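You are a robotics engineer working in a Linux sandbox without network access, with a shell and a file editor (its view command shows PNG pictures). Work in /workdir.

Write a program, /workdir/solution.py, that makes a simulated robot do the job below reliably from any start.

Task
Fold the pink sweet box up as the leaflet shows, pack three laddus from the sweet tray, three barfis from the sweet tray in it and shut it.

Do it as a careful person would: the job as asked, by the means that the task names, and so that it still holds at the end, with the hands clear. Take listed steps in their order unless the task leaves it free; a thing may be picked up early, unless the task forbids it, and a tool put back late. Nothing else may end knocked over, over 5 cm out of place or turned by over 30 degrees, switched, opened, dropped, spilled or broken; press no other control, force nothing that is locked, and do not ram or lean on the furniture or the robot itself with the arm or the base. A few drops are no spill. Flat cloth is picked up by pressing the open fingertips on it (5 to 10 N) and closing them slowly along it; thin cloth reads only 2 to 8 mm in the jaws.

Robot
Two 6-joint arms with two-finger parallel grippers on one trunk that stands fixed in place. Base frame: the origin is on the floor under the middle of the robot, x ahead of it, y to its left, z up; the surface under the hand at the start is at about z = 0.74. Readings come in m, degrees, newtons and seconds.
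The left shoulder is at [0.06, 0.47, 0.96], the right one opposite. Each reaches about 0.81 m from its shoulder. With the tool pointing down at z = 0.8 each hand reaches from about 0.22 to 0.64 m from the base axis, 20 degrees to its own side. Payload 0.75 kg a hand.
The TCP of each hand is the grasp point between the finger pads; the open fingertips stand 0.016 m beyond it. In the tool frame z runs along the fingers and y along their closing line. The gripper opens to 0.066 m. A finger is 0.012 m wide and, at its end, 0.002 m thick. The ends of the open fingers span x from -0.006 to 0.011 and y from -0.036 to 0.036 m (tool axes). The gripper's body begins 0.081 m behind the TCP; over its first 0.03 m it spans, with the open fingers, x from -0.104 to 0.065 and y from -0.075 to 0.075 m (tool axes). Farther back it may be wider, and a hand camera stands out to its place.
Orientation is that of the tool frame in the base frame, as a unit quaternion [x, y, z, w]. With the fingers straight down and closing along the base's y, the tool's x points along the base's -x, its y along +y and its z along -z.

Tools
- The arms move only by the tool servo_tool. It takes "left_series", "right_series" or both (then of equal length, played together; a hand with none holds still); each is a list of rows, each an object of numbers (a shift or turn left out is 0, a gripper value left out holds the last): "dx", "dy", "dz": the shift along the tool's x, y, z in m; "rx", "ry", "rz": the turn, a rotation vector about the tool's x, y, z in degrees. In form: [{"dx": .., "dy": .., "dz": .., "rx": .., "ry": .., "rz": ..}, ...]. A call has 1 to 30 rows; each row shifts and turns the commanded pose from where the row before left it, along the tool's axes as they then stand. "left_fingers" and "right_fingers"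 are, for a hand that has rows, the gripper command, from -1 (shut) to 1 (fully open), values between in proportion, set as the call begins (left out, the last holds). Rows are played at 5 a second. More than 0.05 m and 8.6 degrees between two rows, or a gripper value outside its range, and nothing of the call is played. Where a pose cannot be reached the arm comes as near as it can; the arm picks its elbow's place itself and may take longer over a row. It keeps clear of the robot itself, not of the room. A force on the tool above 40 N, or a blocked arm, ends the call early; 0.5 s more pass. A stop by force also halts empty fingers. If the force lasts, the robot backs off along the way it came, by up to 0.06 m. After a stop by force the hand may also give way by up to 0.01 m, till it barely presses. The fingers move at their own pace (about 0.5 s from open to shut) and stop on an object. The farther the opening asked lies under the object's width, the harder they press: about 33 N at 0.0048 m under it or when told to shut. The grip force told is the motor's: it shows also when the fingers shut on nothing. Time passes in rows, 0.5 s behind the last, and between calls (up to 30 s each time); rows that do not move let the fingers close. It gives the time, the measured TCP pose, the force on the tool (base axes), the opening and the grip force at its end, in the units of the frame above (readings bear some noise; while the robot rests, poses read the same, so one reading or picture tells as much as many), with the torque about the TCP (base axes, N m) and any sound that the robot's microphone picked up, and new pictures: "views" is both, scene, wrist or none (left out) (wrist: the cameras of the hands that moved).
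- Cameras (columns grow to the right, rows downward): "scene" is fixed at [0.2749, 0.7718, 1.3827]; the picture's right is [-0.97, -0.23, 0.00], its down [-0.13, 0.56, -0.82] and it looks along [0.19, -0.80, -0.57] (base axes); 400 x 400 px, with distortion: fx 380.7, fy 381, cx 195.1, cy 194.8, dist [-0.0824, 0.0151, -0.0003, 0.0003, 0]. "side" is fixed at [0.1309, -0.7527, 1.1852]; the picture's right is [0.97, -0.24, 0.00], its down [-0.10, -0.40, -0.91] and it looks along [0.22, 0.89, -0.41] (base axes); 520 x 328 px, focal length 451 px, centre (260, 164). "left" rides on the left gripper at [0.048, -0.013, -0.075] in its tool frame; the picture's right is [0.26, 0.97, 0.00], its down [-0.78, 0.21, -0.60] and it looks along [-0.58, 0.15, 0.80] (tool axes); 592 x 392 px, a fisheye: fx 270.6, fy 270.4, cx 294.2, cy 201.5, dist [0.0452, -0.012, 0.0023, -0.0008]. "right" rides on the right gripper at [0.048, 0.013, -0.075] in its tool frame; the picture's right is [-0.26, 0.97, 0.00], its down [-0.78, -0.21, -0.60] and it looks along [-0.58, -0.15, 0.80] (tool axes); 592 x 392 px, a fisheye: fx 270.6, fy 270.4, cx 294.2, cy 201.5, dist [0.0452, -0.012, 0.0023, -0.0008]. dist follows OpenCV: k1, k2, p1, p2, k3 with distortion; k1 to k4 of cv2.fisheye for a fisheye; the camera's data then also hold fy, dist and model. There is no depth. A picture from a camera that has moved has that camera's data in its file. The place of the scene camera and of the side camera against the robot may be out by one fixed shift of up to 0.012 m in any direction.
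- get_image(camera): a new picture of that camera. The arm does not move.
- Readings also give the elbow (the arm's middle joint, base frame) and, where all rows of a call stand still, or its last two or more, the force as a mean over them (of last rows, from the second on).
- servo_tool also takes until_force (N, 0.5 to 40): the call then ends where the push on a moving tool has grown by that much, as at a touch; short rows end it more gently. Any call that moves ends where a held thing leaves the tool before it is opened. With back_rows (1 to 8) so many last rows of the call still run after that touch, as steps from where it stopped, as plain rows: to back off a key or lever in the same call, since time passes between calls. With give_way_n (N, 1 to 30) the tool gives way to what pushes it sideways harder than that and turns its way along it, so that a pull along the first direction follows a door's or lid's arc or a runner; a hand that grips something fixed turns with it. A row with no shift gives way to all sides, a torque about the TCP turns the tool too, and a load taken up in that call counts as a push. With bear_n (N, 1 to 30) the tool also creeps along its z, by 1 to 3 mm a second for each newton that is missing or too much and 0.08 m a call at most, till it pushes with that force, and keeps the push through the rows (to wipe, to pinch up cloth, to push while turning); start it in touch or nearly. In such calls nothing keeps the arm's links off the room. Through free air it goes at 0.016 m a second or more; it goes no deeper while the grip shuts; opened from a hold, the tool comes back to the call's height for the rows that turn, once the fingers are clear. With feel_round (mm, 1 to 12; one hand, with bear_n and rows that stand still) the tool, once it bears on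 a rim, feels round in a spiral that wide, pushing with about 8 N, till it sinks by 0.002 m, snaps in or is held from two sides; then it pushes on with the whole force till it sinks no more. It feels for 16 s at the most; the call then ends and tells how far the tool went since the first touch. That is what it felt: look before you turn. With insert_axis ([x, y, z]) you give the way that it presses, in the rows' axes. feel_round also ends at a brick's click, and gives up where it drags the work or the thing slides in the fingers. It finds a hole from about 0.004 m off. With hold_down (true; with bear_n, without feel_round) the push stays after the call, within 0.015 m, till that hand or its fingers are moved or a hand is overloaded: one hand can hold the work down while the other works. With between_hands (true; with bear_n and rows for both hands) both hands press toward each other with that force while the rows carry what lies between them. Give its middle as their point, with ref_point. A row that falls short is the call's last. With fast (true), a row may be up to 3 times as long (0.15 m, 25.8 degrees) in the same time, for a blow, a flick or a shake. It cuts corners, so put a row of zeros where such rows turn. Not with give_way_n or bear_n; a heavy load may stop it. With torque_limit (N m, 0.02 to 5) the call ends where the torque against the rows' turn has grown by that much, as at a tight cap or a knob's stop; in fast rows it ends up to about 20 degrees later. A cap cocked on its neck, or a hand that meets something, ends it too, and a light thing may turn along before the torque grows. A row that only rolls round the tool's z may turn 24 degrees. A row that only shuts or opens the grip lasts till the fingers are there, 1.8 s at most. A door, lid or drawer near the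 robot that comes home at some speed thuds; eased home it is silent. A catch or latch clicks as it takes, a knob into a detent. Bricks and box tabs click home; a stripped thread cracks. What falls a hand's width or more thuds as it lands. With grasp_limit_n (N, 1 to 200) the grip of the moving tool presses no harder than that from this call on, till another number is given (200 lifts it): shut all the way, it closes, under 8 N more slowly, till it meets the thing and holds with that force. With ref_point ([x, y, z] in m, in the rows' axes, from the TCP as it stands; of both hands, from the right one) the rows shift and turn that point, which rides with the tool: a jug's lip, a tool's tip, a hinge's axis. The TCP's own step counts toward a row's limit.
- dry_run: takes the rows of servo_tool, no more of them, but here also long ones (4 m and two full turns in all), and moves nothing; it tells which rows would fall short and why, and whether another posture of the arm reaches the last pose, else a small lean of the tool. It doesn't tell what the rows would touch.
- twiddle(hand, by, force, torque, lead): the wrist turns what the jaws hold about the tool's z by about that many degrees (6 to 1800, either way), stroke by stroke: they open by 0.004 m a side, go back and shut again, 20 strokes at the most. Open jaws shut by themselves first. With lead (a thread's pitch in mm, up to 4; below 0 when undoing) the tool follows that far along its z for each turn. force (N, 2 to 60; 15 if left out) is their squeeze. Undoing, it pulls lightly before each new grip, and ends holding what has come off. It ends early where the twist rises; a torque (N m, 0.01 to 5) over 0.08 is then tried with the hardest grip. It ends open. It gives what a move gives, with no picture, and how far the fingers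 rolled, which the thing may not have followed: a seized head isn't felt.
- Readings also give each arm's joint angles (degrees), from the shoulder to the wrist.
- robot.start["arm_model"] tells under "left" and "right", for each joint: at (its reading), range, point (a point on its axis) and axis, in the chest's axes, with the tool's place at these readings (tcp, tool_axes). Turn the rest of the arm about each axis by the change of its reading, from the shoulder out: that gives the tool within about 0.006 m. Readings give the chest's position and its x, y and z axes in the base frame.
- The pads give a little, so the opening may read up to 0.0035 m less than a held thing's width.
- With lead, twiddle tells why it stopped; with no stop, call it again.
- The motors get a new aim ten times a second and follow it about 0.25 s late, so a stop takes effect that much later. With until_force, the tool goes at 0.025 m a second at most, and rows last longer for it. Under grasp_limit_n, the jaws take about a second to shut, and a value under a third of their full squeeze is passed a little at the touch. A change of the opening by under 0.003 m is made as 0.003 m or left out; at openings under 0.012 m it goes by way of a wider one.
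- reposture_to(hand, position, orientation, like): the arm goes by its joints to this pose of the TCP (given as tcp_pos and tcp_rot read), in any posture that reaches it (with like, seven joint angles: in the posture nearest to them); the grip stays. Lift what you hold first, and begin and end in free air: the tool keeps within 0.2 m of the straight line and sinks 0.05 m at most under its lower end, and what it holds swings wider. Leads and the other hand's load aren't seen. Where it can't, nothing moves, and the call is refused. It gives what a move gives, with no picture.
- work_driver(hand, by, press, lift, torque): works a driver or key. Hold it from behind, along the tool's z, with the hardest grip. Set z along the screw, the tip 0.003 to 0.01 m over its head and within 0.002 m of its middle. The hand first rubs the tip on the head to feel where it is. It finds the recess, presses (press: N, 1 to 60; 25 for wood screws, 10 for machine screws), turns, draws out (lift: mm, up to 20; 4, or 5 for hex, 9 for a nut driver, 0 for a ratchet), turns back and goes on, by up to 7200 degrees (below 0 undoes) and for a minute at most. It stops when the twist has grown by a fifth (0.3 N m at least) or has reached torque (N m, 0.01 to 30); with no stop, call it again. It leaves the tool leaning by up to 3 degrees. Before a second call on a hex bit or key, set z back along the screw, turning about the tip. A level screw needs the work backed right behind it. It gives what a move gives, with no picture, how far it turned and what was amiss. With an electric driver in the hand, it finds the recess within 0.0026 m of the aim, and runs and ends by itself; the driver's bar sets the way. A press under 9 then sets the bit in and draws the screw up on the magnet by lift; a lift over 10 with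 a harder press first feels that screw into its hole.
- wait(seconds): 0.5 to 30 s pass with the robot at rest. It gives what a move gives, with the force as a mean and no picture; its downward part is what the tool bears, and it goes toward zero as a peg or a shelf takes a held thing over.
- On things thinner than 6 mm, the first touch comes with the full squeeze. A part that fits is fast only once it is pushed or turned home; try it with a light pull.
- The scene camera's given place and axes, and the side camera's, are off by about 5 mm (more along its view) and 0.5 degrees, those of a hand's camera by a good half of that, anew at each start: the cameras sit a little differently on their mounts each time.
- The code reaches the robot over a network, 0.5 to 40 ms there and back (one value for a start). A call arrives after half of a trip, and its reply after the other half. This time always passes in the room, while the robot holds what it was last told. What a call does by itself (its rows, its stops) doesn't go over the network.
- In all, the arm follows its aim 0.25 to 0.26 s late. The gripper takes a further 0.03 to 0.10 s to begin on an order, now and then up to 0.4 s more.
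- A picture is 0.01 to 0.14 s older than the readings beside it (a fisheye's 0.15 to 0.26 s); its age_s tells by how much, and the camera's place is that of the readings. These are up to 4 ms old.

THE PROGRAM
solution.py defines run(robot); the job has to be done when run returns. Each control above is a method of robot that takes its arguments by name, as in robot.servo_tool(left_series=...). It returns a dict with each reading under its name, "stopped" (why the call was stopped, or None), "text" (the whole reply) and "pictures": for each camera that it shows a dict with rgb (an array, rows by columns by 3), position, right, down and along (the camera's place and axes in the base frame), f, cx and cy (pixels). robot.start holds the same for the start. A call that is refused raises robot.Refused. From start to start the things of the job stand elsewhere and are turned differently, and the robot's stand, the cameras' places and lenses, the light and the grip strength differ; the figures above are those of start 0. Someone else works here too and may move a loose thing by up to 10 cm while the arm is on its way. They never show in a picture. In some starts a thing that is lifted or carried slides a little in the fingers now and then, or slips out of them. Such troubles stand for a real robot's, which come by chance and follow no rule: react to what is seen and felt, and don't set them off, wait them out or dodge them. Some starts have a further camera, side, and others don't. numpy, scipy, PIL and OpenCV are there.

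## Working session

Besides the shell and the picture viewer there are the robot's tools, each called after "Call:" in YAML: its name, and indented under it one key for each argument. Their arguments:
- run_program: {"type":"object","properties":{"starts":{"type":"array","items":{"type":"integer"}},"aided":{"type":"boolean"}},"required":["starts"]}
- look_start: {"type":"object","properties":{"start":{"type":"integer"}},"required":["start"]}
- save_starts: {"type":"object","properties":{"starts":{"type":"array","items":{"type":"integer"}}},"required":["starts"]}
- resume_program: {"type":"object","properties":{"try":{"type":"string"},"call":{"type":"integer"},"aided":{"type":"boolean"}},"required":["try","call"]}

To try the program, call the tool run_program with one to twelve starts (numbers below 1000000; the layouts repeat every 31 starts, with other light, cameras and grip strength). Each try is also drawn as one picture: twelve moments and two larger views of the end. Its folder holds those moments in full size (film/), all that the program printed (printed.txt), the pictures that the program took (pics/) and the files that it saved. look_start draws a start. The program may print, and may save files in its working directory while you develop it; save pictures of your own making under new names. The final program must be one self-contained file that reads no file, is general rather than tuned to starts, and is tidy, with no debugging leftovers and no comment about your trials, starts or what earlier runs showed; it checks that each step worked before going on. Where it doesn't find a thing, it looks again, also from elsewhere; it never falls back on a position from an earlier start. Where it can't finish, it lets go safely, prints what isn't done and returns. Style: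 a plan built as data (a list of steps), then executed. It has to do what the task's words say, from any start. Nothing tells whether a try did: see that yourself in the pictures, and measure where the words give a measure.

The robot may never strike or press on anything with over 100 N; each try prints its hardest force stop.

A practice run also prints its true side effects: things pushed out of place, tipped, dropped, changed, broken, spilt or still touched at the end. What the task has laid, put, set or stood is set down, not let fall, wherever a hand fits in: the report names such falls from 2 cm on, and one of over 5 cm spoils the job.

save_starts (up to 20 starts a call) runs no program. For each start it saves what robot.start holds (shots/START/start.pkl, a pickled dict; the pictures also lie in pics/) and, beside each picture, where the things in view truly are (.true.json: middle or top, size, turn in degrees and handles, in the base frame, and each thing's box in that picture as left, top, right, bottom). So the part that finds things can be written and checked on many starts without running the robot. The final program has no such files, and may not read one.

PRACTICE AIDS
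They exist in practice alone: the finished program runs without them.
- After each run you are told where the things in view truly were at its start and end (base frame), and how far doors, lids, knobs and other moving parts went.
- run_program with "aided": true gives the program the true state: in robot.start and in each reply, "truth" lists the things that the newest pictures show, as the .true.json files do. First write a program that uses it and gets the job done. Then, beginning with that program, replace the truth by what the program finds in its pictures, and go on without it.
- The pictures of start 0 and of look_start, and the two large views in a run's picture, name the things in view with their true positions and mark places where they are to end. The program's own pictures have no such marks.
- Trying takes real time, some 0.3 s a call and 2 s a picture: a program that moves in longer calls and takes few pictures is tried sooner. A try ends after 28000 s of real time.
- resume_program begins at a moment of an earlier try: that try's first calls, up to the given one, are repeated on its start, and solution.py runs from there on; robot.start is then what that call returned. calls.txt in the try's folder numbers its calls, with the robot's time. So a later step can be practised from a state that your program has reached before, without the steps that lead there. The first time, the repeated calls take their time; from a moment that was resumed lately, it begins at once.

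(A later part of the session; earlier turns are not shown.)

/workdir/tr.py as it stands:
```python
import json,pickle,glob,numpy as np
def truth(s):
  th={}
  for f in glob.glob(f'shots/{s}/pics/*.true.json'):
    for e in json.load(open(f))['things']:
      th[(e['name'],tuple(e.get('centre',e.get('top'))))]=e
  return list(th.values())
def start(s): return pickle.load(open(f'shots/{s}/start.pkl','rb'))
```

```bash
cd /workdir && ls && wc -l *.py
```

```text
__pycache__
cal1.py
cal2.py
cam.py
core.py
ex.py
fin1.py
fin2.py
flex.py
gen1.py
jl.py
kin.py
kp1.py
last
lay.py
lg
mont.py
o1.py
ops.py
pics
plat.py
runs
shots
solution.py
start0
tr.py
v
vis.py
zoom.py
   77 cal1.py
   48 cal2.py
   30 cam.py
  100 core.py
   34 ex.py
   19 fin1.py
   19 fin2.py
   15 flex.py
   18 gen1.py
   13 jl.py
   50 kin.py
   18 kp1.py
   21 lay.py
   13 mont.py
   14 o1.py
   52 ops.py
   16 plat.py
   16 solution.py
    8 tr.py
   92 vis.py
    8 zoom.py
  681 total
```

```bash
cd /workdir && cat core.py ops.py solution.py
```

```text
from kin import *
import pickle,time
np.set_printoptions(suppress=True,precision=1,linewidth=220)
LOG=open('log.txt','w')
RAW=open('raw.pkl','wb'); STATE=open('state.pkl','wb')
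def log(*a): print(*a,file=LOG,flush=True)
UP=np.array([0,0,1.]); EX=np.array([1.,0,0]); EY=np.array([0,1.,0])
BAND=np.radians([.1,.8,.4,.2,.15,.15]); BIAS=np.radians([0,.22,.2,0,.1,0])
STIFF=np.array([50,255,210,14,100,10.])
NAMES={'left side':'sideL','right side':'sideR','front wall':'front','wall top':'top','inner wall':'inner','back wall':'back','lid':'lid','lid flap':'tuck','left front ear':'fearL','right front ear':'fearR','left back ear':'bearL','right back ear':'bearR','left lid wing':'wingL','right lid wing':'wingR'}
def unit(v): return np.asarray(v,float)/np.linalg.norm(v)
def tool(z,x):
    z=unit(z); x=unit(x-z*(x@z)); return np.c_[x,np.cross(z,x),z]
def tip(side=0,opening=0.066): return np.array([.0035,side*opening/2,.014])
def at(R,p,point): return frame(R,np.asarray(p)-R@point)
def line(A,B,step=0.02,ang=6,point=np.zeros(3)):
    a,b=put(A,point),put(B,point); w=gap(A,B)[3:]
    n=max(1,int(np.ceil(max(np.linalg.norm(b-a)/step,np.degrees(np.linalg.norm(w))/ang))))
    return [at(rotv(w*i/n)@A[:3,:3],a+(b-a)*i/n,point) for i in range(1,n+1)]
class Hand:
    def __init__(s,rig,h):
        s.rig=rig; s.h=h; s.off=np.zeros(6); s.cmd=tcp(rig.r,h); s.lead=np.zeros(6); s.aim=None; s.push=np.zeros(3); s.point=tip()
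    def q(s): return ik(s.h,tcp(s.rig.r,s.h),joints(s.rig.r,s.h))[0]+s.off
    def pose(s): return fk(s.h,s.q())
    def goal(s): return s.pose() if s.aim is None else fk(s.h,s.aim)
    def rows(s,path,comp=True,push=None):
        q=s.q() if s.aim is None else s.aim; out=[s.cmd]
        f0=s.push; f1=s.push if push is None else np.asarray(push,float); s.push=f1 if f1.ndim==1 else f1[-1]
        for i,T in enumerate(path):
            qn,m=ik(s.h,T,q)
            if m<0: log('  !! unreachable',m,np.degrees(qn))
            if comp: s.lead=np.clip(s.lead+(qn-q)*3,-BAND,BAND)
            F=f0+(f1-f0)*(i+1)/len(path) if f1.ndim==1 else f1[i]; J=fk(s.h,qn,True)[1]
            give=J.T@np.r_[F,np.cross(T[:3,:3]@s.point,F)]/STIFF
            q=qn; G=fk(s.h,q-s.off+s.lead-BIAS+give)
            out+=line(out[-1],G,0.045,8.2)
        s.aim=q; s.cmd=out[-1]
        return rows_of(out)
class Rig:
    def __init__(s,robot):
        s.robot=robot; s.r=robot.start; s.L=Hand(s,'left'); s.R=Hand(s,'right'); s.n=0; s.ang={}; s.B=None
    def save(s):
        st=dict(n=s.n,B=s.B,ang=dict(s.ang),key=np.r_[s.r['left_tcp_pos'],s.r['right_tcp_pos']],clock=s.r['clock'])
        for H in(s.L,s.R): st[H.h]={k:v for k,v in vars(H).items() if k!='rig'}
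        pickle.dump(st,STATE); STATE.flush()
    def resume(s,name,n):
        f=open(f'/workdir/runs/{name}/state.pkl','rb')
        while True:
            st=pickle.load(f)
            if st['n']==n: break
        log('resumed',n,st['clock'],s.r['clock'],(np.r_[s.r['left_tcp_pos'],s.r['right_tcp_pos']]-st['key'])*1e3)
        s.n=st['n']; s.B=st['B']; s.ang=st['ang']
        for H in(s.L,s.R): vars(H).update(st[H.h])
        return s
    def play(s,H,path,f=None,tag='',comp=True,push=None,**k):
        rows=H.rows(path,comp,push)
        if f is not None: k[H.h+'_fingers']=float(np.clip(f/0.033-1,-1,1))
        views=k.pop('views',None)
        for i in range(0,len(rows),30):
            if views and i+30>=len(rows): k['views']=views
            s.r=s.robot.servo_tool(**{H.h+'_series':rows[i:i+30]},**k); s.n+=1
        r=s.r; e=gap(H.goal(),H.pose())
        pickle.dump((H.h,tag,H.cmd,{a:b for a,b in r.items() if a not in('pictures','text')}),RAW); RAW.flush()
        if r['stopped'] or any('out of reach' in a for a in r):
            H.cmd=tcp(r,H.h); H.aim=None; H.lead=np.zeros(6)
        extra={a[:25]:str(b)[:150] for a,b in r.items() if not a.startswith(('left_','right_','chest')) and a not in('text','truth','pictures','clock') and b and 'allow' not in a and 'so far' not in a}
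        log(s.n,H.h[0],tag,'e%.1f,%.1f,%.1f|%.1f'%(*e[:3]*1e3,np.degrees(np.linalg.norm(e[3:]))),'F%.0f,%.0f,%.0f'%tuple(r[H.h+'_wrist_force']),'o%.1f'%(r[H.h+'_opening']*1e3),r[H.h+'_grip_force'],s.truth(r),extra or ''); s.save()
        return r
    def go(s,H,T,step=0.02,ang=6,point=np.zeros(3),**k): return s.play(H,line(H.goal(),T,step,ang,point),**k)
    def swing(s,H,T,**k):
        q0=H.q() if H.aim is None else H.aim
        return s.play(H,joint_path(H.h,q0,ik(H.h,T)[0])[1:],**k)
    def settle(s,H,n=3,tol=0.0008,**k):
        for i in range(n):
            if np.linalg.norm(gap(H.goal(),H.pose())[:3])<tol: break
            e=H.aim-H.q(); big=np.abs(e)>np.radians([.04,.05,.06,.15,.12,.3])
            new=np.where(e*H.lead>0,H.lead+0.8*e,np.sign(e)*BAND*0.8)
            H.lead=np.where(big,new,H.lead)
            s.play(H,[H.goal()],tag='settle',comp=False,**k)
    def truth(s,r):
        if 'truth' not in r: return ''
        b=[e for e in r['truth'] if e['name']=='pink sweet box']; out=''
        if b:
            e=b[0]; s.B=box_frame(e['centre'][0],e['centre'][1],np.radians(e['yaw'])); out='%d,%d,%d,%d%s '%(*np.round(np.array(e['centre'])*1e3),e['yaw'],',tilt%s'%e['tilt'] if e['tilt'] else '')
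        new={NAMES[e['name'][15:]]:e['now'] for e in r['truth'] if 'now' in e}
        out+=' '.join('%s=%.0f'%(k,v) for k,v in new.items() if abs(v-s.ang.get(k,0))>0.7); s.ang.update(new)
        return out
    def all(s): return '| '+' '.join('%s=%.0f'%(k,v) for k,v in s.ang.items() if abs(v)>1)
    def look(s,camera='scene',B=None):
        r=s.robot.get_image(camera=camera); s.n+=1
        log(s.n,'   look',camera,s.truth(r),s.all()); s.save()
        return r
def rig0(robot):
    g=Rig(robot); g.L.off=np.radians([-1.82,.68,-.6,4.53,.38,.38]); g.R.off=np.radians([.53,.34,-.03,-2.1,-.26,2.66])
    g.B=box_frame(.381,.105,np.radians(-58)); return g
def lean(o,tilt): return -unit(o)*np.sin(np.radians(tilt))-UP*np.cos(np.radians(tilt))

def radial(h,p,tilt,spin=0):
    o=unit((SHOULDER[h]-p)*[1,1,0]); z=lean(o,tilt)
    return tool(z,o)@rz(np.radians(spin))
from core import *
mm=1e-3; rad=np.radians
def BP(g,x,y,z): return put(g.B,[x*mm,y*mm,z*mm-CARD/2])
def grip_axes(g,along,lx,ly):
    """hand whose x runs along the box direction `along`, leaning lx, ly degrees toward box +X, +Y"""
    R=g.B[:3,:3]
    return tool(R@[-np.tan(rad(lx)),-np.tan(rad(ly)),-1],R@np.r_[along,0])
def corner(Rl,sd,w): return tip(sd,w)+[np.clip(-Rl[2,0]*30,-1,1)*.004,0,0]
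def pin(g,H,xy,Rl,F=18,z=2.8,high=70):
    tp=H.point=corner(Rl,0,0)
    g.swing(H,at(Rl,BP(g,*xy,high+z),tp),f=0,tag='pin over')
    g.go(H,at(Rl,BP(g,*xy,z+.5),tp),tag='pin near',step=0.01)
    g.play(H,[H.goal()]*3,push=-UP*F,tag='pin press')
def rise(g,H,h=.08,**k):
    if np.linalg.norm(H.push)>8: g.play(H,[H.goal()]*2,push=UP*0,tag='ease')
    g.go(H,frame(None,UP*h)@H.goal(),push=UP*0,tag='rise',**k)
def hinge(g,name,ang={}):
    p=PANELS[name]; F=g.B@panel_frames(ang)[p['parent']]
    return put(F,p['pivot']),F[:3,:3]@p['axis']
def trace(H,Rl,tp,pts,step=.004):
    out=[H.goal()]
    for p in pts: out+=line(out[-1],at(Rl,p,tp),step,6,tp)
    return out[1:]
def lift(g,H,name,xy,o,Rl,w=.04,N=4,T=3,top=45,high=70,da=3.5):
    sd=np.sign(Rl[:,1]@o); tp=corner(Rl,sd,w); H.point=tp; e=BP(g,*xy,0)
    g.swing(H,at(Rl,e+o*.007+UP*high*mm,tp),tag='over',f=w)
    g.play(H,trace(H,Rl,tp,[e+o*.006+UP*.01],.015)+[at(Rl,e+o*.006+UP*z,tp) for z in(.006,.003,.0005)],tag='down')
    g.play(H,[H.goal()]*2,push=-UP*6,tag='press')
    g.play(H,trace(H,Rl,tp,[e+UP*.0003],.0015),push=-o*(N+3.6)-UP*6,tag='meet')
    g.play(H,[H.goal()]*2,push=-o*N-UP*1,tag='push')
    c,ax=hinge(g,name); e=put(H.pose(),tp)-c; log('edge at',put(inv(g.B),c+e)*1e3)
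    A=np.r_[2,np.arange(5,top+.1,da)]; Q=[rotv(ax*rad(a)) for a in A]
    g.play(H,[at(Rl,c+q@e,tp) for q in Q],push=[q@(-o*(N+min(a/15,2))+UP*T*min(1,.5+a/20)) for q,a in zip(Q,A)],tag='arc')
    return tp
def overbend(g,H,name,xy,o,Rl,tp,rest,top,r=.045,deep=.010):
    c,ax=hinge(g,name); e=BP(g,*xy,1.4); c=c+ax*((e-c)@ax)
    pt=lambda a,r,t=.0014:c+rotv(ax*rad(a))@(o*r-UP*t)
    g.play(H,trace(H,Rl,tp,[put(H.goal(),tp)+o*.012,pt(rest,r)+o*.008-UP*deep],.005),push=UP*0,tag='behind')
    A=np.arange(rest,90,6); B=np.linspace(90,top,9)
    g.play(H,trace(H,Rl,tp,[pt(rest,r)-UP*deep]),tag='meet')
    g.play(H,[at(Rl,pt(a,r)-UP*deep,tp) for a in A],push=[rotv(ax*rad(a))@(-o*4*np.cos(rad(a))+UP*3) for a in A],tag='up')
    g.play(H,[at(Rl,pt(a,r-deep),tp) for a in B],push=[rotv(ax*rad(a))@(UP*4) for a in B],tag='over')
    g.play(H,trace(H,Rl,tp,[pt(a,r-deep+.003) for a in np.arange(top-10,70,-12)],.01),push=UP*0,tag='back')
def ear(g,H,name,Rl,top=140,r=.038,z=25):
    tp=H.point=tip(0,0); sx=-1 if name[-1]=='L' else 1; sy=-1 if name[0]=='f' else 1
    x0=91.5+z*np.cos(rad(g.ang['side'+name[-1]]))
    def pt(a,off=8): 
        a=rad(a); return BP(g,sx*(x0-r/mm*np.sin(a)+off*np.cos(a)),sy*(65.7+r/mm*np.cos(a)+off*np.sin(a)),z)
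    g.swing(H,at(Rl,pt(0,28)+UP*.05,tp),tag='ear over',f=0)
    g.play(H,trace(H,Rl,tp,[pt(0,28)]+[pt(a) for a in np.arange(0,top+1,10)],.01),tag=name)
    g.play(H,trace(H,Rl,tp,[pt(a,10) for a in np.arange(top-15,69,-15)],.012),tag='back')
    rise(g,H,.05)
import sys; sys.path.insert(0,'/workdir')
from ops import *
def run(robot):
    g=Rig(robot).resume('020_start0',13); L,R=g.L,g.R; H=L
    X,Y=g.B[:3,0],g.B[:3,1]; o=-X; Rl=H.goal()[:3,:3]; tp=H.point
    for hold in(0,0,0,0,5,15,30,60,120,0):
        c,ax=hinge(g,'sideL'); pt=lambda a,r,t=.0014:c+rotv(ax*rad(a))@(o*r-UP*t)
        a=g.ang['sideL']; t=hold
        while t>0: g.r=robot.wait(seconds=min(t,30)); t-=30
        g.truth(g.r); a2=g.ang['sideL']
        g.play(H,trace(H,Rl,tp,[pt(a,.038) for a in np.arange(125,54,-12)]+[pt(55,.055)],.01),push=UP*0,tag='back'); r1=g.ang['sideL']
        g.r=robot.wait(seconds=5); g.truth(g.r)
        log('RESULT',hold,a,a2,'rest',r1,g.ang['sideL'])
        B=np.linspace(90,138,9)
        g.play(H,trace(H,Rl,tp,[pt(a,.035) for a in(65,78,90)],.01),tag='up')
        g.play(H,[at(Rl,pt(a,.035),tp) for a in B],push=[rotv(ax*rad(a))@(UP*4) for a in B],tag='over')
```

```bash
cd /workdir && cat vis.py kin.py cal1.py
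```

```text
import cv2, numpy as np
from scipy.spatial.transform import Rotation as Rot
TABLE=0.74; CARD=0.0028
def rotv(v): return cv2.Rodrigues(np.asarray(v,float))[0]
def frame(R=None,p=(0,0,0)):
    T=np.eye(4); T[:3,3]=p
    if R is not None: T[:3,:3]=R
    return T
def inv(T): return frame(T[:3,:3].T,-T[:3,:3].T@T[:3,3])
def put(T,P): return np.asarray(P,float)@T[:3,:3].T+T[:3,3]
def box_frame(x,y,yaw): return frame(rotv([0,0,yaw]),(x,y,TABLE+CARD/2))
def _panels():
    P={}
    def add(name,parent,pivot,axis,poly):
        poly=np.array(poly,float)/1000
        if cv2.contourArea(poly.astype(np.float32)*1000,True)<0: poly=poly[::-1]
        P[name]=dict(parent=parent,pivot=np.r_[pivot,0]/1000,axis=np.r_[axis,0.],poly=np.c_[poly,np.zeros(len(poly))])
    rect=lambda w,a,b:[(-w,a),(w,a),(w,b),(-w,b)]
    add('base',None,(0,0),(1,0),rect(91.5,-69,69))
    add('front','base',(0,-69),(-1,0),rect(91.5,-114,-69))
    add('top','front',(0,-114),(-1,0),rect(88,-120.8,-114))
    add('inner','top',(0,-120.8),(-1,0),rect(88,-165,-120.8))
    add('back','base',(0,69),(1,0),rect(91.5,69,114))
    add('lid','back',(0,114),(1,0),rect(86.8,114,242))
    add('tuck','lid',(0,242),(1,0),[(-82,242),(82,242),(72,281),(-72,281)])
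    for n,s in(('L',-1),('R',1)):
        m=lambda pts:[(s*a,b) for a,b in pts]
        add('side'+n,'base',(s*91.5,0),(0,-s),m([(91.5,-65.7),(136.5,-65.7),(136.5,65.7),(91.5,65.7)]))
        add('fear'+n,'side'+n,(0,-65.7),(-1,0),m([(94.5,-65.7),(94.5,-126),(126,-126),(135,-109),(135,-65.7)]))
        add('bear'+n,'side'+n,(0,65.7),(1,0),m([(94.5,65.7),(94.5,117),(126,117),(135,99),(135,65.7)]))
        add('wing'+n,'lid',(s*86.8,0),(0,-s),m([(86.8,119),(104,127),(117,143),(125,162),(125,222),(86.8,238)]))
    return P
PANELS=_panels()
def panel_frames(angles,panels=PANELS):
    F={}
    for n,p in panels.items():
        R=rotv(p['axis']*np.radians(angles.get(n,0.)))
        F[n]=np.eye(4) if p['parent'] is None else F[p['parent']]@frame(R,p['pivot']-R@p['pivot'])
    return F
def cam_frame(c):
    R=np.array([c['right'],c['down'],c['along']],float).T
    U,_,V=np.linalg.svd(R)
    return frame(U@V,c['position'])
def pixels(c,P):
    x,y,z=P[...,0],P[...,1],P[...,2]
    f=c['f']; fy=c.get('fy',f); k=c.get('dist')
    if c.get('model')=='fisheye':
        r=np.hypot(x,y)+1e-12; t=np.arctan2(r,z); t2=t*t
        g=t*(1+t2*(k[0]+t2*(k[1]+t2*(k[2]+t2*k[3]))))/r
        u,v=x*g,y*g
    else:
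        z=np.maximum(z,1e-3); u,v=x/z,y/z
        if k is not None:
            r2=np.minimum(u*u+v*v,2); g=1+r2*(k[0]+r2*(k[1]+r2*k[4]))
            u,v=u*g+2*k[2]*u*v+k[3]*(r2+2*u*u), v*g+k[2]*(r2+2*v*v)+2*k[3]*u*v
    return np.stack([f*u+c['cx'],fy*v+c['cy']],-1)
def sample(im,uv):
    uv=uv.astype(np.float32)
    return cv2.remap(im,uv[...,0],uv[...,1],cv2.INTER_LINEAR,borderMode=cv2.BORDER_CONSTANT)
def chroma(rgb):
    l=np.log(rgb.astype(np.float32)+6)
    return np.stack([l[...,0]-l[...,1],l[...,2]-l[...,1]],-1)
def hits(F,eye,P,margin=0.):
    """distance fraction at which each ray eye->P first meets each panel (inf if it misses)"""
    out=np.full((len(PANELS),len(P)),np.inf)
    for i,(n,p) in enumerate(PANELS.items()):
        Ti=inv(F[n]); e=put(Ti,eye); d=put(Ti,P)-e
        s=-e[2]/np.where(np.abs(d[:,2])<1e-9,1e-9,d[:,2])
        q=e[:2]+s[:,None]*d[:,:2]
        a=p['poly'][:,:2]; t=np.roll(a,-1,0)-a; nrm=np.c_[t[:,1],-t[:,0]]/np.linalg.norm(t,axis=1)[:,None]
        ok=((q@nrm.T-(a*nrm).sum(1))<margin).all(1)&(s>0)
        out[i,ok]=s[ok]
    return out
def _edges(step=0.005):
    rows=[]
    for i,(n,p) in enumerate(PANELS.items()):
        for k,(a,b) in enumerate(zip(p['poly'],np.roll(p['poly'],-1,0))):
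            L=np.linalg.norm(b-a); t=(b-a)/L; m=int((L-0.004)/step)
            for s in (np.arange(m)+0.5)/max(m,1):
                rows.append(np.r_[a+t*(0.002+s*(L-0.004)),t,t[1],-t[0],0,i,k])
    return np.array(rows)
EDGES=_edges()
def edge_points(F,eye):
    """visible outline points of the box in its own frame: rows index, point, tangent, outward direction"""
    Fs=np.array(list(F.values()))[EDGES[:,9].astype(int)]
    R=Fs[:,:3,:3]; mul=lambda v:np.einsum('nij,nj->ni',R,v)
    P=mul(EDGES[:,:3])+Fs[:,:3,3]; t=mul(EDGES[:,3:6]); o=mul(EDGES[:,6:9]); z=R[:,:,2]
    v=P-eye; d=np.linalg.norm(v,axis=1); v/=d[:,None]
    w=np.cross(v,t); w/=np.linalg.norm(w,axis=1)[:,None]+1e-9
    w*=np.sign((w*o).sum(1))[:,None]
    side=np.sign((w*z).sum(1))
    return P+z*side[:,None]*CARD/2,t,w,d,side
from vis import *
JOINTS=[0,1,3,4,5,6]
LOW=np.radians([-175,-104,2,-175,-105,-175]); HIGH=np.radians([175,70,178,175,126,175])
def rx(a): c,s=np.cos(a),np.sin(a); return np.array([[1,0,0],[0,c,-s],[0,s,c]])
def ry(a): c,s=np.cos(a),np.sin(a); return np.array([[c,0,s],[0,1,0],[-s,0,c]])
def rz(a): c,s=np.cos(a),np.sin(a); return np.array([[c,-s,0],[s,c,0],[0,0,1]])
LINKS=np.array([[0,0,0],[.0595,0,.3],[0,0,.2],[0,0,.1],[0,0,.105],[0,0,.095]])
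SHOULDER={'left':np.array([.06,.47,.96]),'right':np.array([.06,-.47,.96])}
SIGN={'left':np.array([-1,1,1,-1,1,-1.]),'right':np.ones(6)}
def joints(r,h): return np.radians(r[h+'_joint angles'])[JOINTS]*SIGN[h]
def fk(h,q,full=False):
    R=np.eye(3); p=SHOULDER[h]; ax=[]; pt=[]
    for i,f in enumerate((rz,ry,ry,rz,ry,rz)):
        ax.append(R[:,2 if f is rz else 1]); pt.append(p)
        R=R@f(q[i]); p=p+R@LINKS[i]
    T=frame(R,p)
    if not full: return T
    ax=np.array(ax); pt=np.array(pt)
    return T,np.r_[np.cross(ax,p-pt).T,ax.T],pt
UPPER=np.hypot(.0595,.3); BEND=np.arctan2(.0595,.3)
def ik(h,T,near=None,flip=None):
    """joint angles and how far inside its limits the arm is (radians; negative: out of reach)"""
    w=T[:3,3]-0.2*T[:3,2]-SHOULDER[h]
    q1=np.arctan2(w[1],w[0]); d=np.linalg.norm(w)
    c=(d*d-UPPER**2-0.09)/(0.6*UPPER); e=np.arccos(np.clip(c,-1,1))
    q2=np.arctan2(np.hypot(w[0],w[1]),w[2])-np.arctan2(.3*np.sin(e),UPPER+.3*np.cos(e))-BEND
    q3=e+BEND
    M=(rz(q1)@ry(q2+q3)).T@T[:3,:3]
    q5=np.arccos(np.clip(M[2,2],-1,1)); q4=np.arctan2(M[1,2],M[0,2]); q6=np.arctan2(M[2,1],-M[2,0])
    wrap=lambda a:(a+np.pi)%(2*np.pi)-np.pi
    A=np.array([q1,q2,q3,q4,q5,q6]); B=np.array([q1,q2,q3,wrap(q4+np.pi),-q5,wrap(q6+np.pi)])
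    q=A if near is None or np.abs(A-near).sum()<=np.abs(B-near).sum() else B
    return q,min((q-LOW).min(),(HIGH-q).min(),e-0.2 if c<1 else -0.2-(c-1)*5)
def gap(A,B): return np.r_[B[:3,3]-A[:3,3],cv2.Rodrigues(B[:3,:3]@A[:3,:3].T)[0].ravel()]
def tcp(r,h): return frame(Rot.from_quat(r[h+'_tcp_rot']).as_matrix(),r[h+'_tcp_pos'])
def rows_of(path):
    out=[]
    for A,B in zip(path,path[1:]):
        d=inv(A)@B; v=np.r_[d[:3,3],np.degrees(cv2.Rodrigues(d[:3,:3])[0].ravel())]
        out.append(dict(zip(('dx','dy','dz','rx','ry','rz'),map(float,v))))
    return out
def joint_path(h,q0,q1,step=0.035,ang=7.5):
    n=1
    while True:
        P=[fk(h,q0+(q1-q0)*i/n) for i in range(n+1)]
        g=np.array([gap(a,b) for a,b in zip(P,P[1:])])
        k=max(np.linalg.norm(g[:,:3],axis=1).max()/step,np.degrees(np.linalg.norm(g[:,3:],axis=1).max())/ang,np.degrees(np.abs(q1-q0).max())/n/12)
        if k<=1: return P
        n=int(np.ceil(n*k))
DOWN=np.diag([-1.,1,-1])
from vis import *
import cam,sys
from tr import *
def find_edges(c,T,F,reach,pink,both=False):
    """T: box -> camera. silhouette matches"""
    eye=inv(T)[:3,3]
    P,t,w,d,side=edge_points(F,eye)
    own=EDGES[:,9].astype(int); n=np.arange(len(P))
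    H=hits(F,eye,P+w*0.002); H[own,n]=np.inf
    H2=hits(F,eye,P+w*0.005); H2[own,n]=np.inf
    keep=np.isinf(H.min(0))&np.isinf(H2.min(0))
    uv=pixels(c,put(T,P)); tt=pixels(c,put(T,P+t*0.001))-uv; ww=pixels(c,put(T,P+w*0.001))-uv
    nn=np.c_[tt[:,1],-tt[:,0]]; nn/=np.linalg.norm(nn,axis=1)[:,None]+1e-9; nn*=np.sign((nn*ww).sum(1))[:,None]
    h,wd=c['rgb'].shape[:2]
    keep&=(uv[:,0]>3)&(uv[:,0]<wd-4)&(uv[:,1]>3)&(uv[:,1]<h-4)
    idx=np.nonzero(keep)[0]; uv=uv[idx]; nn=nn[idx]
    s=np.arange(-reach-3,reach+3.01,0.5)
    prof=sample(c['f32'],uv[:,None]+nn[:,None]*s[None,:,None])
    a,b=prof[:,:-12],prof[:,12:]
    pk=lambda x:np.exp(-((chroma(x)-pink)**2).sum(-1)/(2*0.10**2))*np.clip((x.sum(-1)-100)/60,0,1)
    dark=np.clip((b.sum(-1)-110)/40,0,1)
    g=np.linalg.norm(prof[:,7:-5]-prof[:,5:-7],axis=-1)
    sc=pk(a)*(1-pk(b))*dark*g*np.exp(-0.5*(s[6:-6]/(reach*0.8))**2)
    k=sc.argmax(1); m=np.arange(len(k))
    ok=(sc[m,k]>4)
    # subpixel: area of the inside colour
    A,B=a[m,k],b[m,k]; win=prof[m[:,None],k[:,None]+np.arange(13)]
    fr=((win-B[:,None])*(A-B)[:,None]).sum(-1)/(((A-B)**2).sum(-1)[:,None]+1e-6)
    off=s[k]+0.5*(np.clip(fr,0,1).sum(1)-0.5)
    return idx[ok],P[idx][ok],(uv+nn*off[:,None])[ok],nn[ok]
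def fit_cam(c,T,angles={},reaches=(25,20,12,8,5,4,4)):
    c['f32']=c['rgb'].astype(np.float32); F=panel_frames(angles)
    g=np.array([(x,y,0) for x in np.linspace(-.08,.08,9) for y in np.linspace(-.1,.2,15)])
    col=sample(c['f32'],pixels(c,put(T,g))[None])[0]; ch=chroma(col)
    ok=(col.sum(1)>200)&(ch[:,0]>0.12)&(ch[:,1]>-0.12)
    pink=np.median(ch[ok],0)
    for reach in reaches:
        idx,P,uv,nn=find_edges(c,T,F,reach,pink)
        for it in range(4):
            Q=put(T,P); r=((pixels(c,Q)-uv)*nn).sum(1)
            J=np.stack([((pixels(c,Q+1e-5*dq)-uv)*nn).sum(1)-r for dq in [np.cross(e,Q) for e in np.eye(3)]+list(np.eye(3))],1)/1e-5
            wt=1/(1+(r/max(reach/5,0.7))**2)
            A=J.T@(J*wt[:,None])+np.diag([1/0.05**2]*3+[1/0.02**2]*3)
            dx=-np.linalg.solve(A,J.T@(wt*r))
            T=frame(rotv(dx[:3]),dx[3:])@T
    return T,idx,r,uv,A
def draw(c,T,angles={},uv=None,k=2):
    im=cv2.resize(c['rgb'],None,fx=k,fy=k,interpolation=cv2.INTER_CUBIC); F=panel_frames(angles)
    for n,p in PANELS.items():
        a=p['poly']; pts=np.concatenate([np.linspace(u,v,10) for u,v in zip(a,np.roll(a,-1,0))])
        q=(pixels(c,put(T@F[n],pts))+0.5)*k-0.5
        cv2.polylines(im,[np.int32(q*16)],True,(0,255,255),1,cv2.LINE_AA,4)
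    if uv is not None:
        for u in uv: cv2.circle(im,tuple(np.int32(((u+0.5)*k-0.5)*16)),20,(0,255,0),-1,cv2.LINE_AA,4)
    return im
def true_box(th):
    b=[e for e in th if e['name']=='pink sweet box'][0]
    return box_frame(b['centre'][0],b['centre'][1],np.radians(b['yaw']))
if __name__=='__main__':
  np.set_printoptions(suppress=True,precision=1,linewidth=200)
  import collections; acc=collections.defaultdict(list)
  for s in range(31):
    B=true_box(truth(s)); out=[]
    for n in('left','scene'):
        c=cam.load(f'shots/{s}/pics/000_{n}.png'); C=cam_frame(c)
        T,idx,r,uv,A=fit_cam(c,inv(C)@B)
        Ct=B@inv(T); 
        out+=[n,len(r),'%.2f'%np.median(np.abs(r)),(Ct[:3,3]-C[:3,3])*1e3,Rot.from_matrix(Ct[:3,:3]@C[:3,:3].T).as_rotvec(degrees=True)]
        if s==0 and n=='left': cam.save('v/a.png',draw(c,T,uv=uv))
        if n=='left':
          d=np.linalg.norm(put(T,EDGES[idx,:3]),axis=1)
          for i,rr,dd in zip(idx,r,d):
            if abs(rr)<3: acc[tuple(EDGES[i,9:11].astype(int))].append(-rr*dd/c['f']*1e3)
    print(s,*out)
  names=list(PANELS)
  for k in sorted(acc): 
    a=PANELS[names[k[0]]]['poly']; print(names[k[0]],a[k[1],:2]*1e3,a[(k[1]+1)%len(a),:2]*1e3,len(acc[k]),'%.2f'%np.median(acc[k]))
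```

View /workdir/start0/pics/000_scene.png

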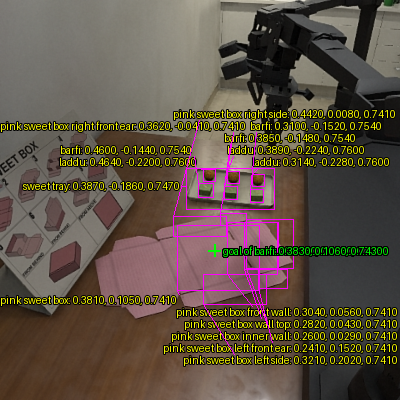

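```bash
cd /workdir && python3 -c "
from tr import *
import json
for e in truth(0): print(json.dumps({k:v for k,v in e.items() if k!='box'})[:420])
"; ls v; ls pics; cat lg last mont.py zoom.py; cat cal2.py
```

```text
{"name": "pink sweet box", "centre": [0.381, 0.105, 0.741], "size": [0.183, 0.138, 0.003], "yaw": -58.0, "tilt": 0, "foot_top_z": [0.74, 0.743]}
{"name": "laddu", "centre": [0.314, -0.228, 0.76], "size": [0.036, 0.036, 0.033], "yaw": -97.0, "tilt": 0, "foot_top_z": [0.744, 0.777]}
{"name": "pink sweet box inside", "top": [0.383, 0.106, 0.743], "size": [0.156, 0.101], "yaw": -58.0}
{"name": "laddu", "centre": [0.464, -0.22, 0.76], "size": [0.036, 0.036, 0.033], "yaw": -177.0, "tilt": 0, "foot_top_z": [0.744, 0.777]}
{"name": "laddu", "centre": [0.389, -0.224, 0.76], "size": [0.036, 0.036, 0.033], "yaw": -137.0, "tilt": 0, "foot_top_z": [0.744, 0.777]}
{"name": "barfi", "centre": [0.46, -0.144, 0.754], "size": [0.036, 0.036, 0.02], "yaw": 89.0, "tilt": 0, "foot_top_z": [0.744, 0.764]}
{"name": "barfi", "centre": [0.385, -0.148, 0.754], "size": [0.036, 0.036, 0.02], "yaw": 94.0, "tilt": 0, "foot_top_z": [0.744, 0.764]}
{"name": "barfi", "centre": [0.31, -0.152, 0.754], "size": [0.036, 0.036, 0.02], "yaw": 99.0, "tilt": 0, "foot_top_z": [0.744, 0.764]}
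{"name": "sweet tray", "centre": [0.387, -0.186, 0.747], "size": [0.17, 0.25, 0.014], "yaw": 93.0, "tilt": 0, "foot_top_z": [0.74, 0.754]}
{"name": "pink sweet box front wall", "centre": [0.304, 0.056, 0.741], "moves": "turns", "axis": [-0.53, 0.85, 0.0], "pivot": [0.323, 0.069, 0.741], "now": -0.0, "shut_open": [90.0, 0.0]}
{"name": "pink sweet box wall top", "centre": [0.282, 0.043, 0.741], "moves": "turns", "axis": [-0.53, 0.85, 0.0], "pivot": [0.285, 0.045, 0.741], "now": -0.0, "shut_open": [90.0, 0.0]}
{"name": "pink sweet box inner wall", "centre": [0.26, 0.029, 0.741], "handles": [[0.248, 0.022, 0.741]], "moves": "turns", "axis": [-0.53, 0.85, 0.0], "pivot": [0.279, 0.041, 0.741], "now": 0.0, "shut_open": [90.0, 0.0]}
{"name": "pink sweet box left front ear", "centre": [0.241, 0.152, 0.741], "handles": [[0.227, 0.132, 0.741]], "moves": "turns", "axis": [-0.53, 0.85, 0.0], "pivot": [0.265, 0.168, 0.741], "now": -0.0, "shut_open": [90.0, 0.0]}
{"name": "pink sweet box left side", "centre": [0.321, 0.202, 0.741], "moves": "turns", "axis": [0.85, 0.53, 0.0], "pivot": [0.333, 0.183, 0.741], "now": 0.0, "shut_open": [90.0, 0.0]}
{"name": "pink sweet box right front ear", "centre": [0.362, -0.041, 0.741], "handles": [[0.341, -0.05, 0.741]], "moves": "turns", "axis": [-0.53, 0.85, 0.0], "pivot": [0.387, -0.027, 0.741], "now": -0.0, "shut_open": [90.0, 0.0]}
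{"name": "pink sweet box right side", "centre": [0.442, 0.008, 0.741], "moves": "turns", "axis": [-0.85, -0.53, 0.0], "pivot": [0.43, 0.028, 0.741], "now": 0.0, "shut_open": [90.0, 0.0]}
a.png
all0.png
all1.png
left.png
m.png
right.png
scene.png
side.png
#!/bin/bash
grep -v "pin over\|pin near\| ease \| down \| press \| rise \| ear over" $(/workdir/last)/log.txt | awk '/!! unreach/{n++; if(n>3)next} {print}' | sed 's/,74[12],/,/' | cut -c1-${1:-170}
#!/bin/bash
ls -d /workdir/runs/* | tail -1
import sys,cv2,numpy as np
def mont(files,cols,out,w=592,rot=True):
    ims=[]
    for f in files:
        im=cv2.imread(f)
        if rot and ('_left' in f or '_right' in f): im=cv2.rotate(im,cv2.ROTATE_180)
        h=int(w*392/592)
        s=min(w/im.shape[1],h/im.shape[0]); im=cv2.resize(im,None,fx=s,fy=s,interpolation=cv2.INTER_AREA if s<1 else cv2.INTER_CUBIC)
        c=np.zeros((h,w,3),np.uint8); c[:im.shape[0],:im.shape[1]]=im[:h,:w]
        cv2.putText(c,f.split('/')[-1][:-4],(3,14),0,0.5,(0,255,255),1); ims.append(c)
    while len(ims)%cols: ims.append(np.zeros_like(ims[0]))
    cv2.imwrite(out,np.vstack([np.hstack(ims[i:i+cols]) for i in range(0,len(ims),cols)]))
if __name__=='__main__': mont(sys.argv[3:],int(sys.argv[1]),'v/m.png',int(sys.argv[2]))
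import sys,cv2,numpy as np
# zoom.py cols u v halfw halfh scale files
cols,u,v,a,b,k=map(int,sys.argv[1:7]); ims=[]
for f in sys.argv[7:]:
    im=cv2.imread(f)[v-b:v+b,u-a:u+a]; im=np.uint8(255*(im/255)**0.7)
    im=cv2.rotate(cv2.resize(im,None,fx=k,fy=k,interpolation=cv2.INTER_CUBIC),cv2.ROTATE_180); cv2.putText(im,f.split('/')[-1][:3],(3,14),0,0.5,(0,255,255),1); ims.append(im)
while len(ims)%cols: ims.append(ims[0]*0)
cv2.imwrite('v/m.png',np.vstack([np.hstack(ims[i:i+cols]) for i in range(0,len(ims),cols)]))
from kin import *
from cal1 import fit_cam,draw
import pickle,sys
from scipy.optimize import least_squares
np.set_printoptions(suppress=True,precision=2,linewidth=200)
def grav(h,q):
    T,J,pt=fk(h,q,True); ax=J[3:].T
    ms=[(0.8,1,(pt[1]+pt[2])/2),(0.35,2,(pt[2]+pt[3])/2),(0.4,3,(pt[3]+pt[4])/2),(0.1,4,(pt[4]+pt[5])/2),(0.7,5,put(T,[-0.01,0,-0.11]))]
    return np.array([sum(m*np.cross(c-pt[j],[0,0,-9.81])@ax[j] for m,k,c in ms if k>=j) for j in range(6)])
def getobs(d):
    B,r0,data=pickle.load(open(d+'/data.pkl','rb')); out=[]
    for h in SIGN:
        obs=[]; qprev=joints(r0,h)
        for e in data:
            if e['h']!=h: continue
            c=e['pic']; C=cam_frame(c); T,idx,r,uv,A=fit_cam(c,inv(C)@B,reaches=(40,30,25,20,12,8,5,4,4))
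            q=ik(h,tcp(e['r'],h),joints(e['r'],h))[0]
            if len(r)>70 and np.median(np.abs(r))<0.4: obs.append(dict(q=q,T=T,A=A,M=inv(tcp(e['r'],h))@C,g=grav(h,q),dq=q-qprev,qc=ik(h,e['cmd'],q)[0]))
            qprev=q
        out.append((h,B,obs))
    return out
if __name__=='__main__':
  for d in sys.argv[1:]:
    res=getobs(d); pickle.dump(res,open(d+'/obs.pkl','wb'))
    for h,B,obs in res:
        M=obs[0]['M']; print(d,h,len(obs))
        def solve(feat):
            def f(x,show=False):
                Mx=M@frame(rotv(x[:3]),x[3:6]); Bx=B@frame(rotv([0,0,x[6]]),[x[7],x[8],0]); out=[]; raw=[]
                W=x[9:].reshape(-1,6)
                for o in obs:
                    q=o['q']+(W*np.array(feat(o))).sum(0)
                    Tp=inv(fk(h,q)@Mx)@Bx; D=Tp@inv(o['T']); e=np.r_[cv2.Rodrigues(D[:3,:3])[0].ravel(),D[:3,3]]
                    out.append(e*np.r_[[200]*3,[1000]*3])
                    raw.append(gap(fk(h,q),Bx@inv(o['T'])@inv(Mx))*np.r_[[1e3]*3,[57.3]*3])
                if show: return np.array(raw)
                return np.r_[np.concatenate(out),x[:3]/0.005,x[3:6]/0.003,x[6]/0.005,x[7:9]/0.0005,x[9:]/0.1]
            n=len(feat(obs[0])); s=least_squares(f,np.zeros(9+6*n),loss='soft_l1')
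            raw=f(s.x,True)
            print('  rms',raw.std(0),'mount',np.degrees(s.x[:3]),s.x[3:6]*1e3); print(np.degrees(s.x[9:].reshape(-1,6)))
        one=np.ones(6)
        solve(lambda o:[one])
        solve(lambda o:[one,o['g']])
        solve(lambda o:[one,o['g'],np.sign(o['dq']),np.tanh(o['g']/0.05)*[0,0,0,1,1,1]])
        print('lag'); E=np.degrees([o['q']-o['qc'] for o in obs]); S=np.sign([o['dq'] for o in obs]); G=np.array([o['g'] for o in obs])
        for j in range(6):
            X=np.c_[np.ones(len(E)),S[:,j],G[:,j]]; w=np.linalg.lstsq(X,E[:,j],rcond=None)[0]; print(j,w,(E[:,j]-X@w).std().round(2),end=' | ')
        print()
```

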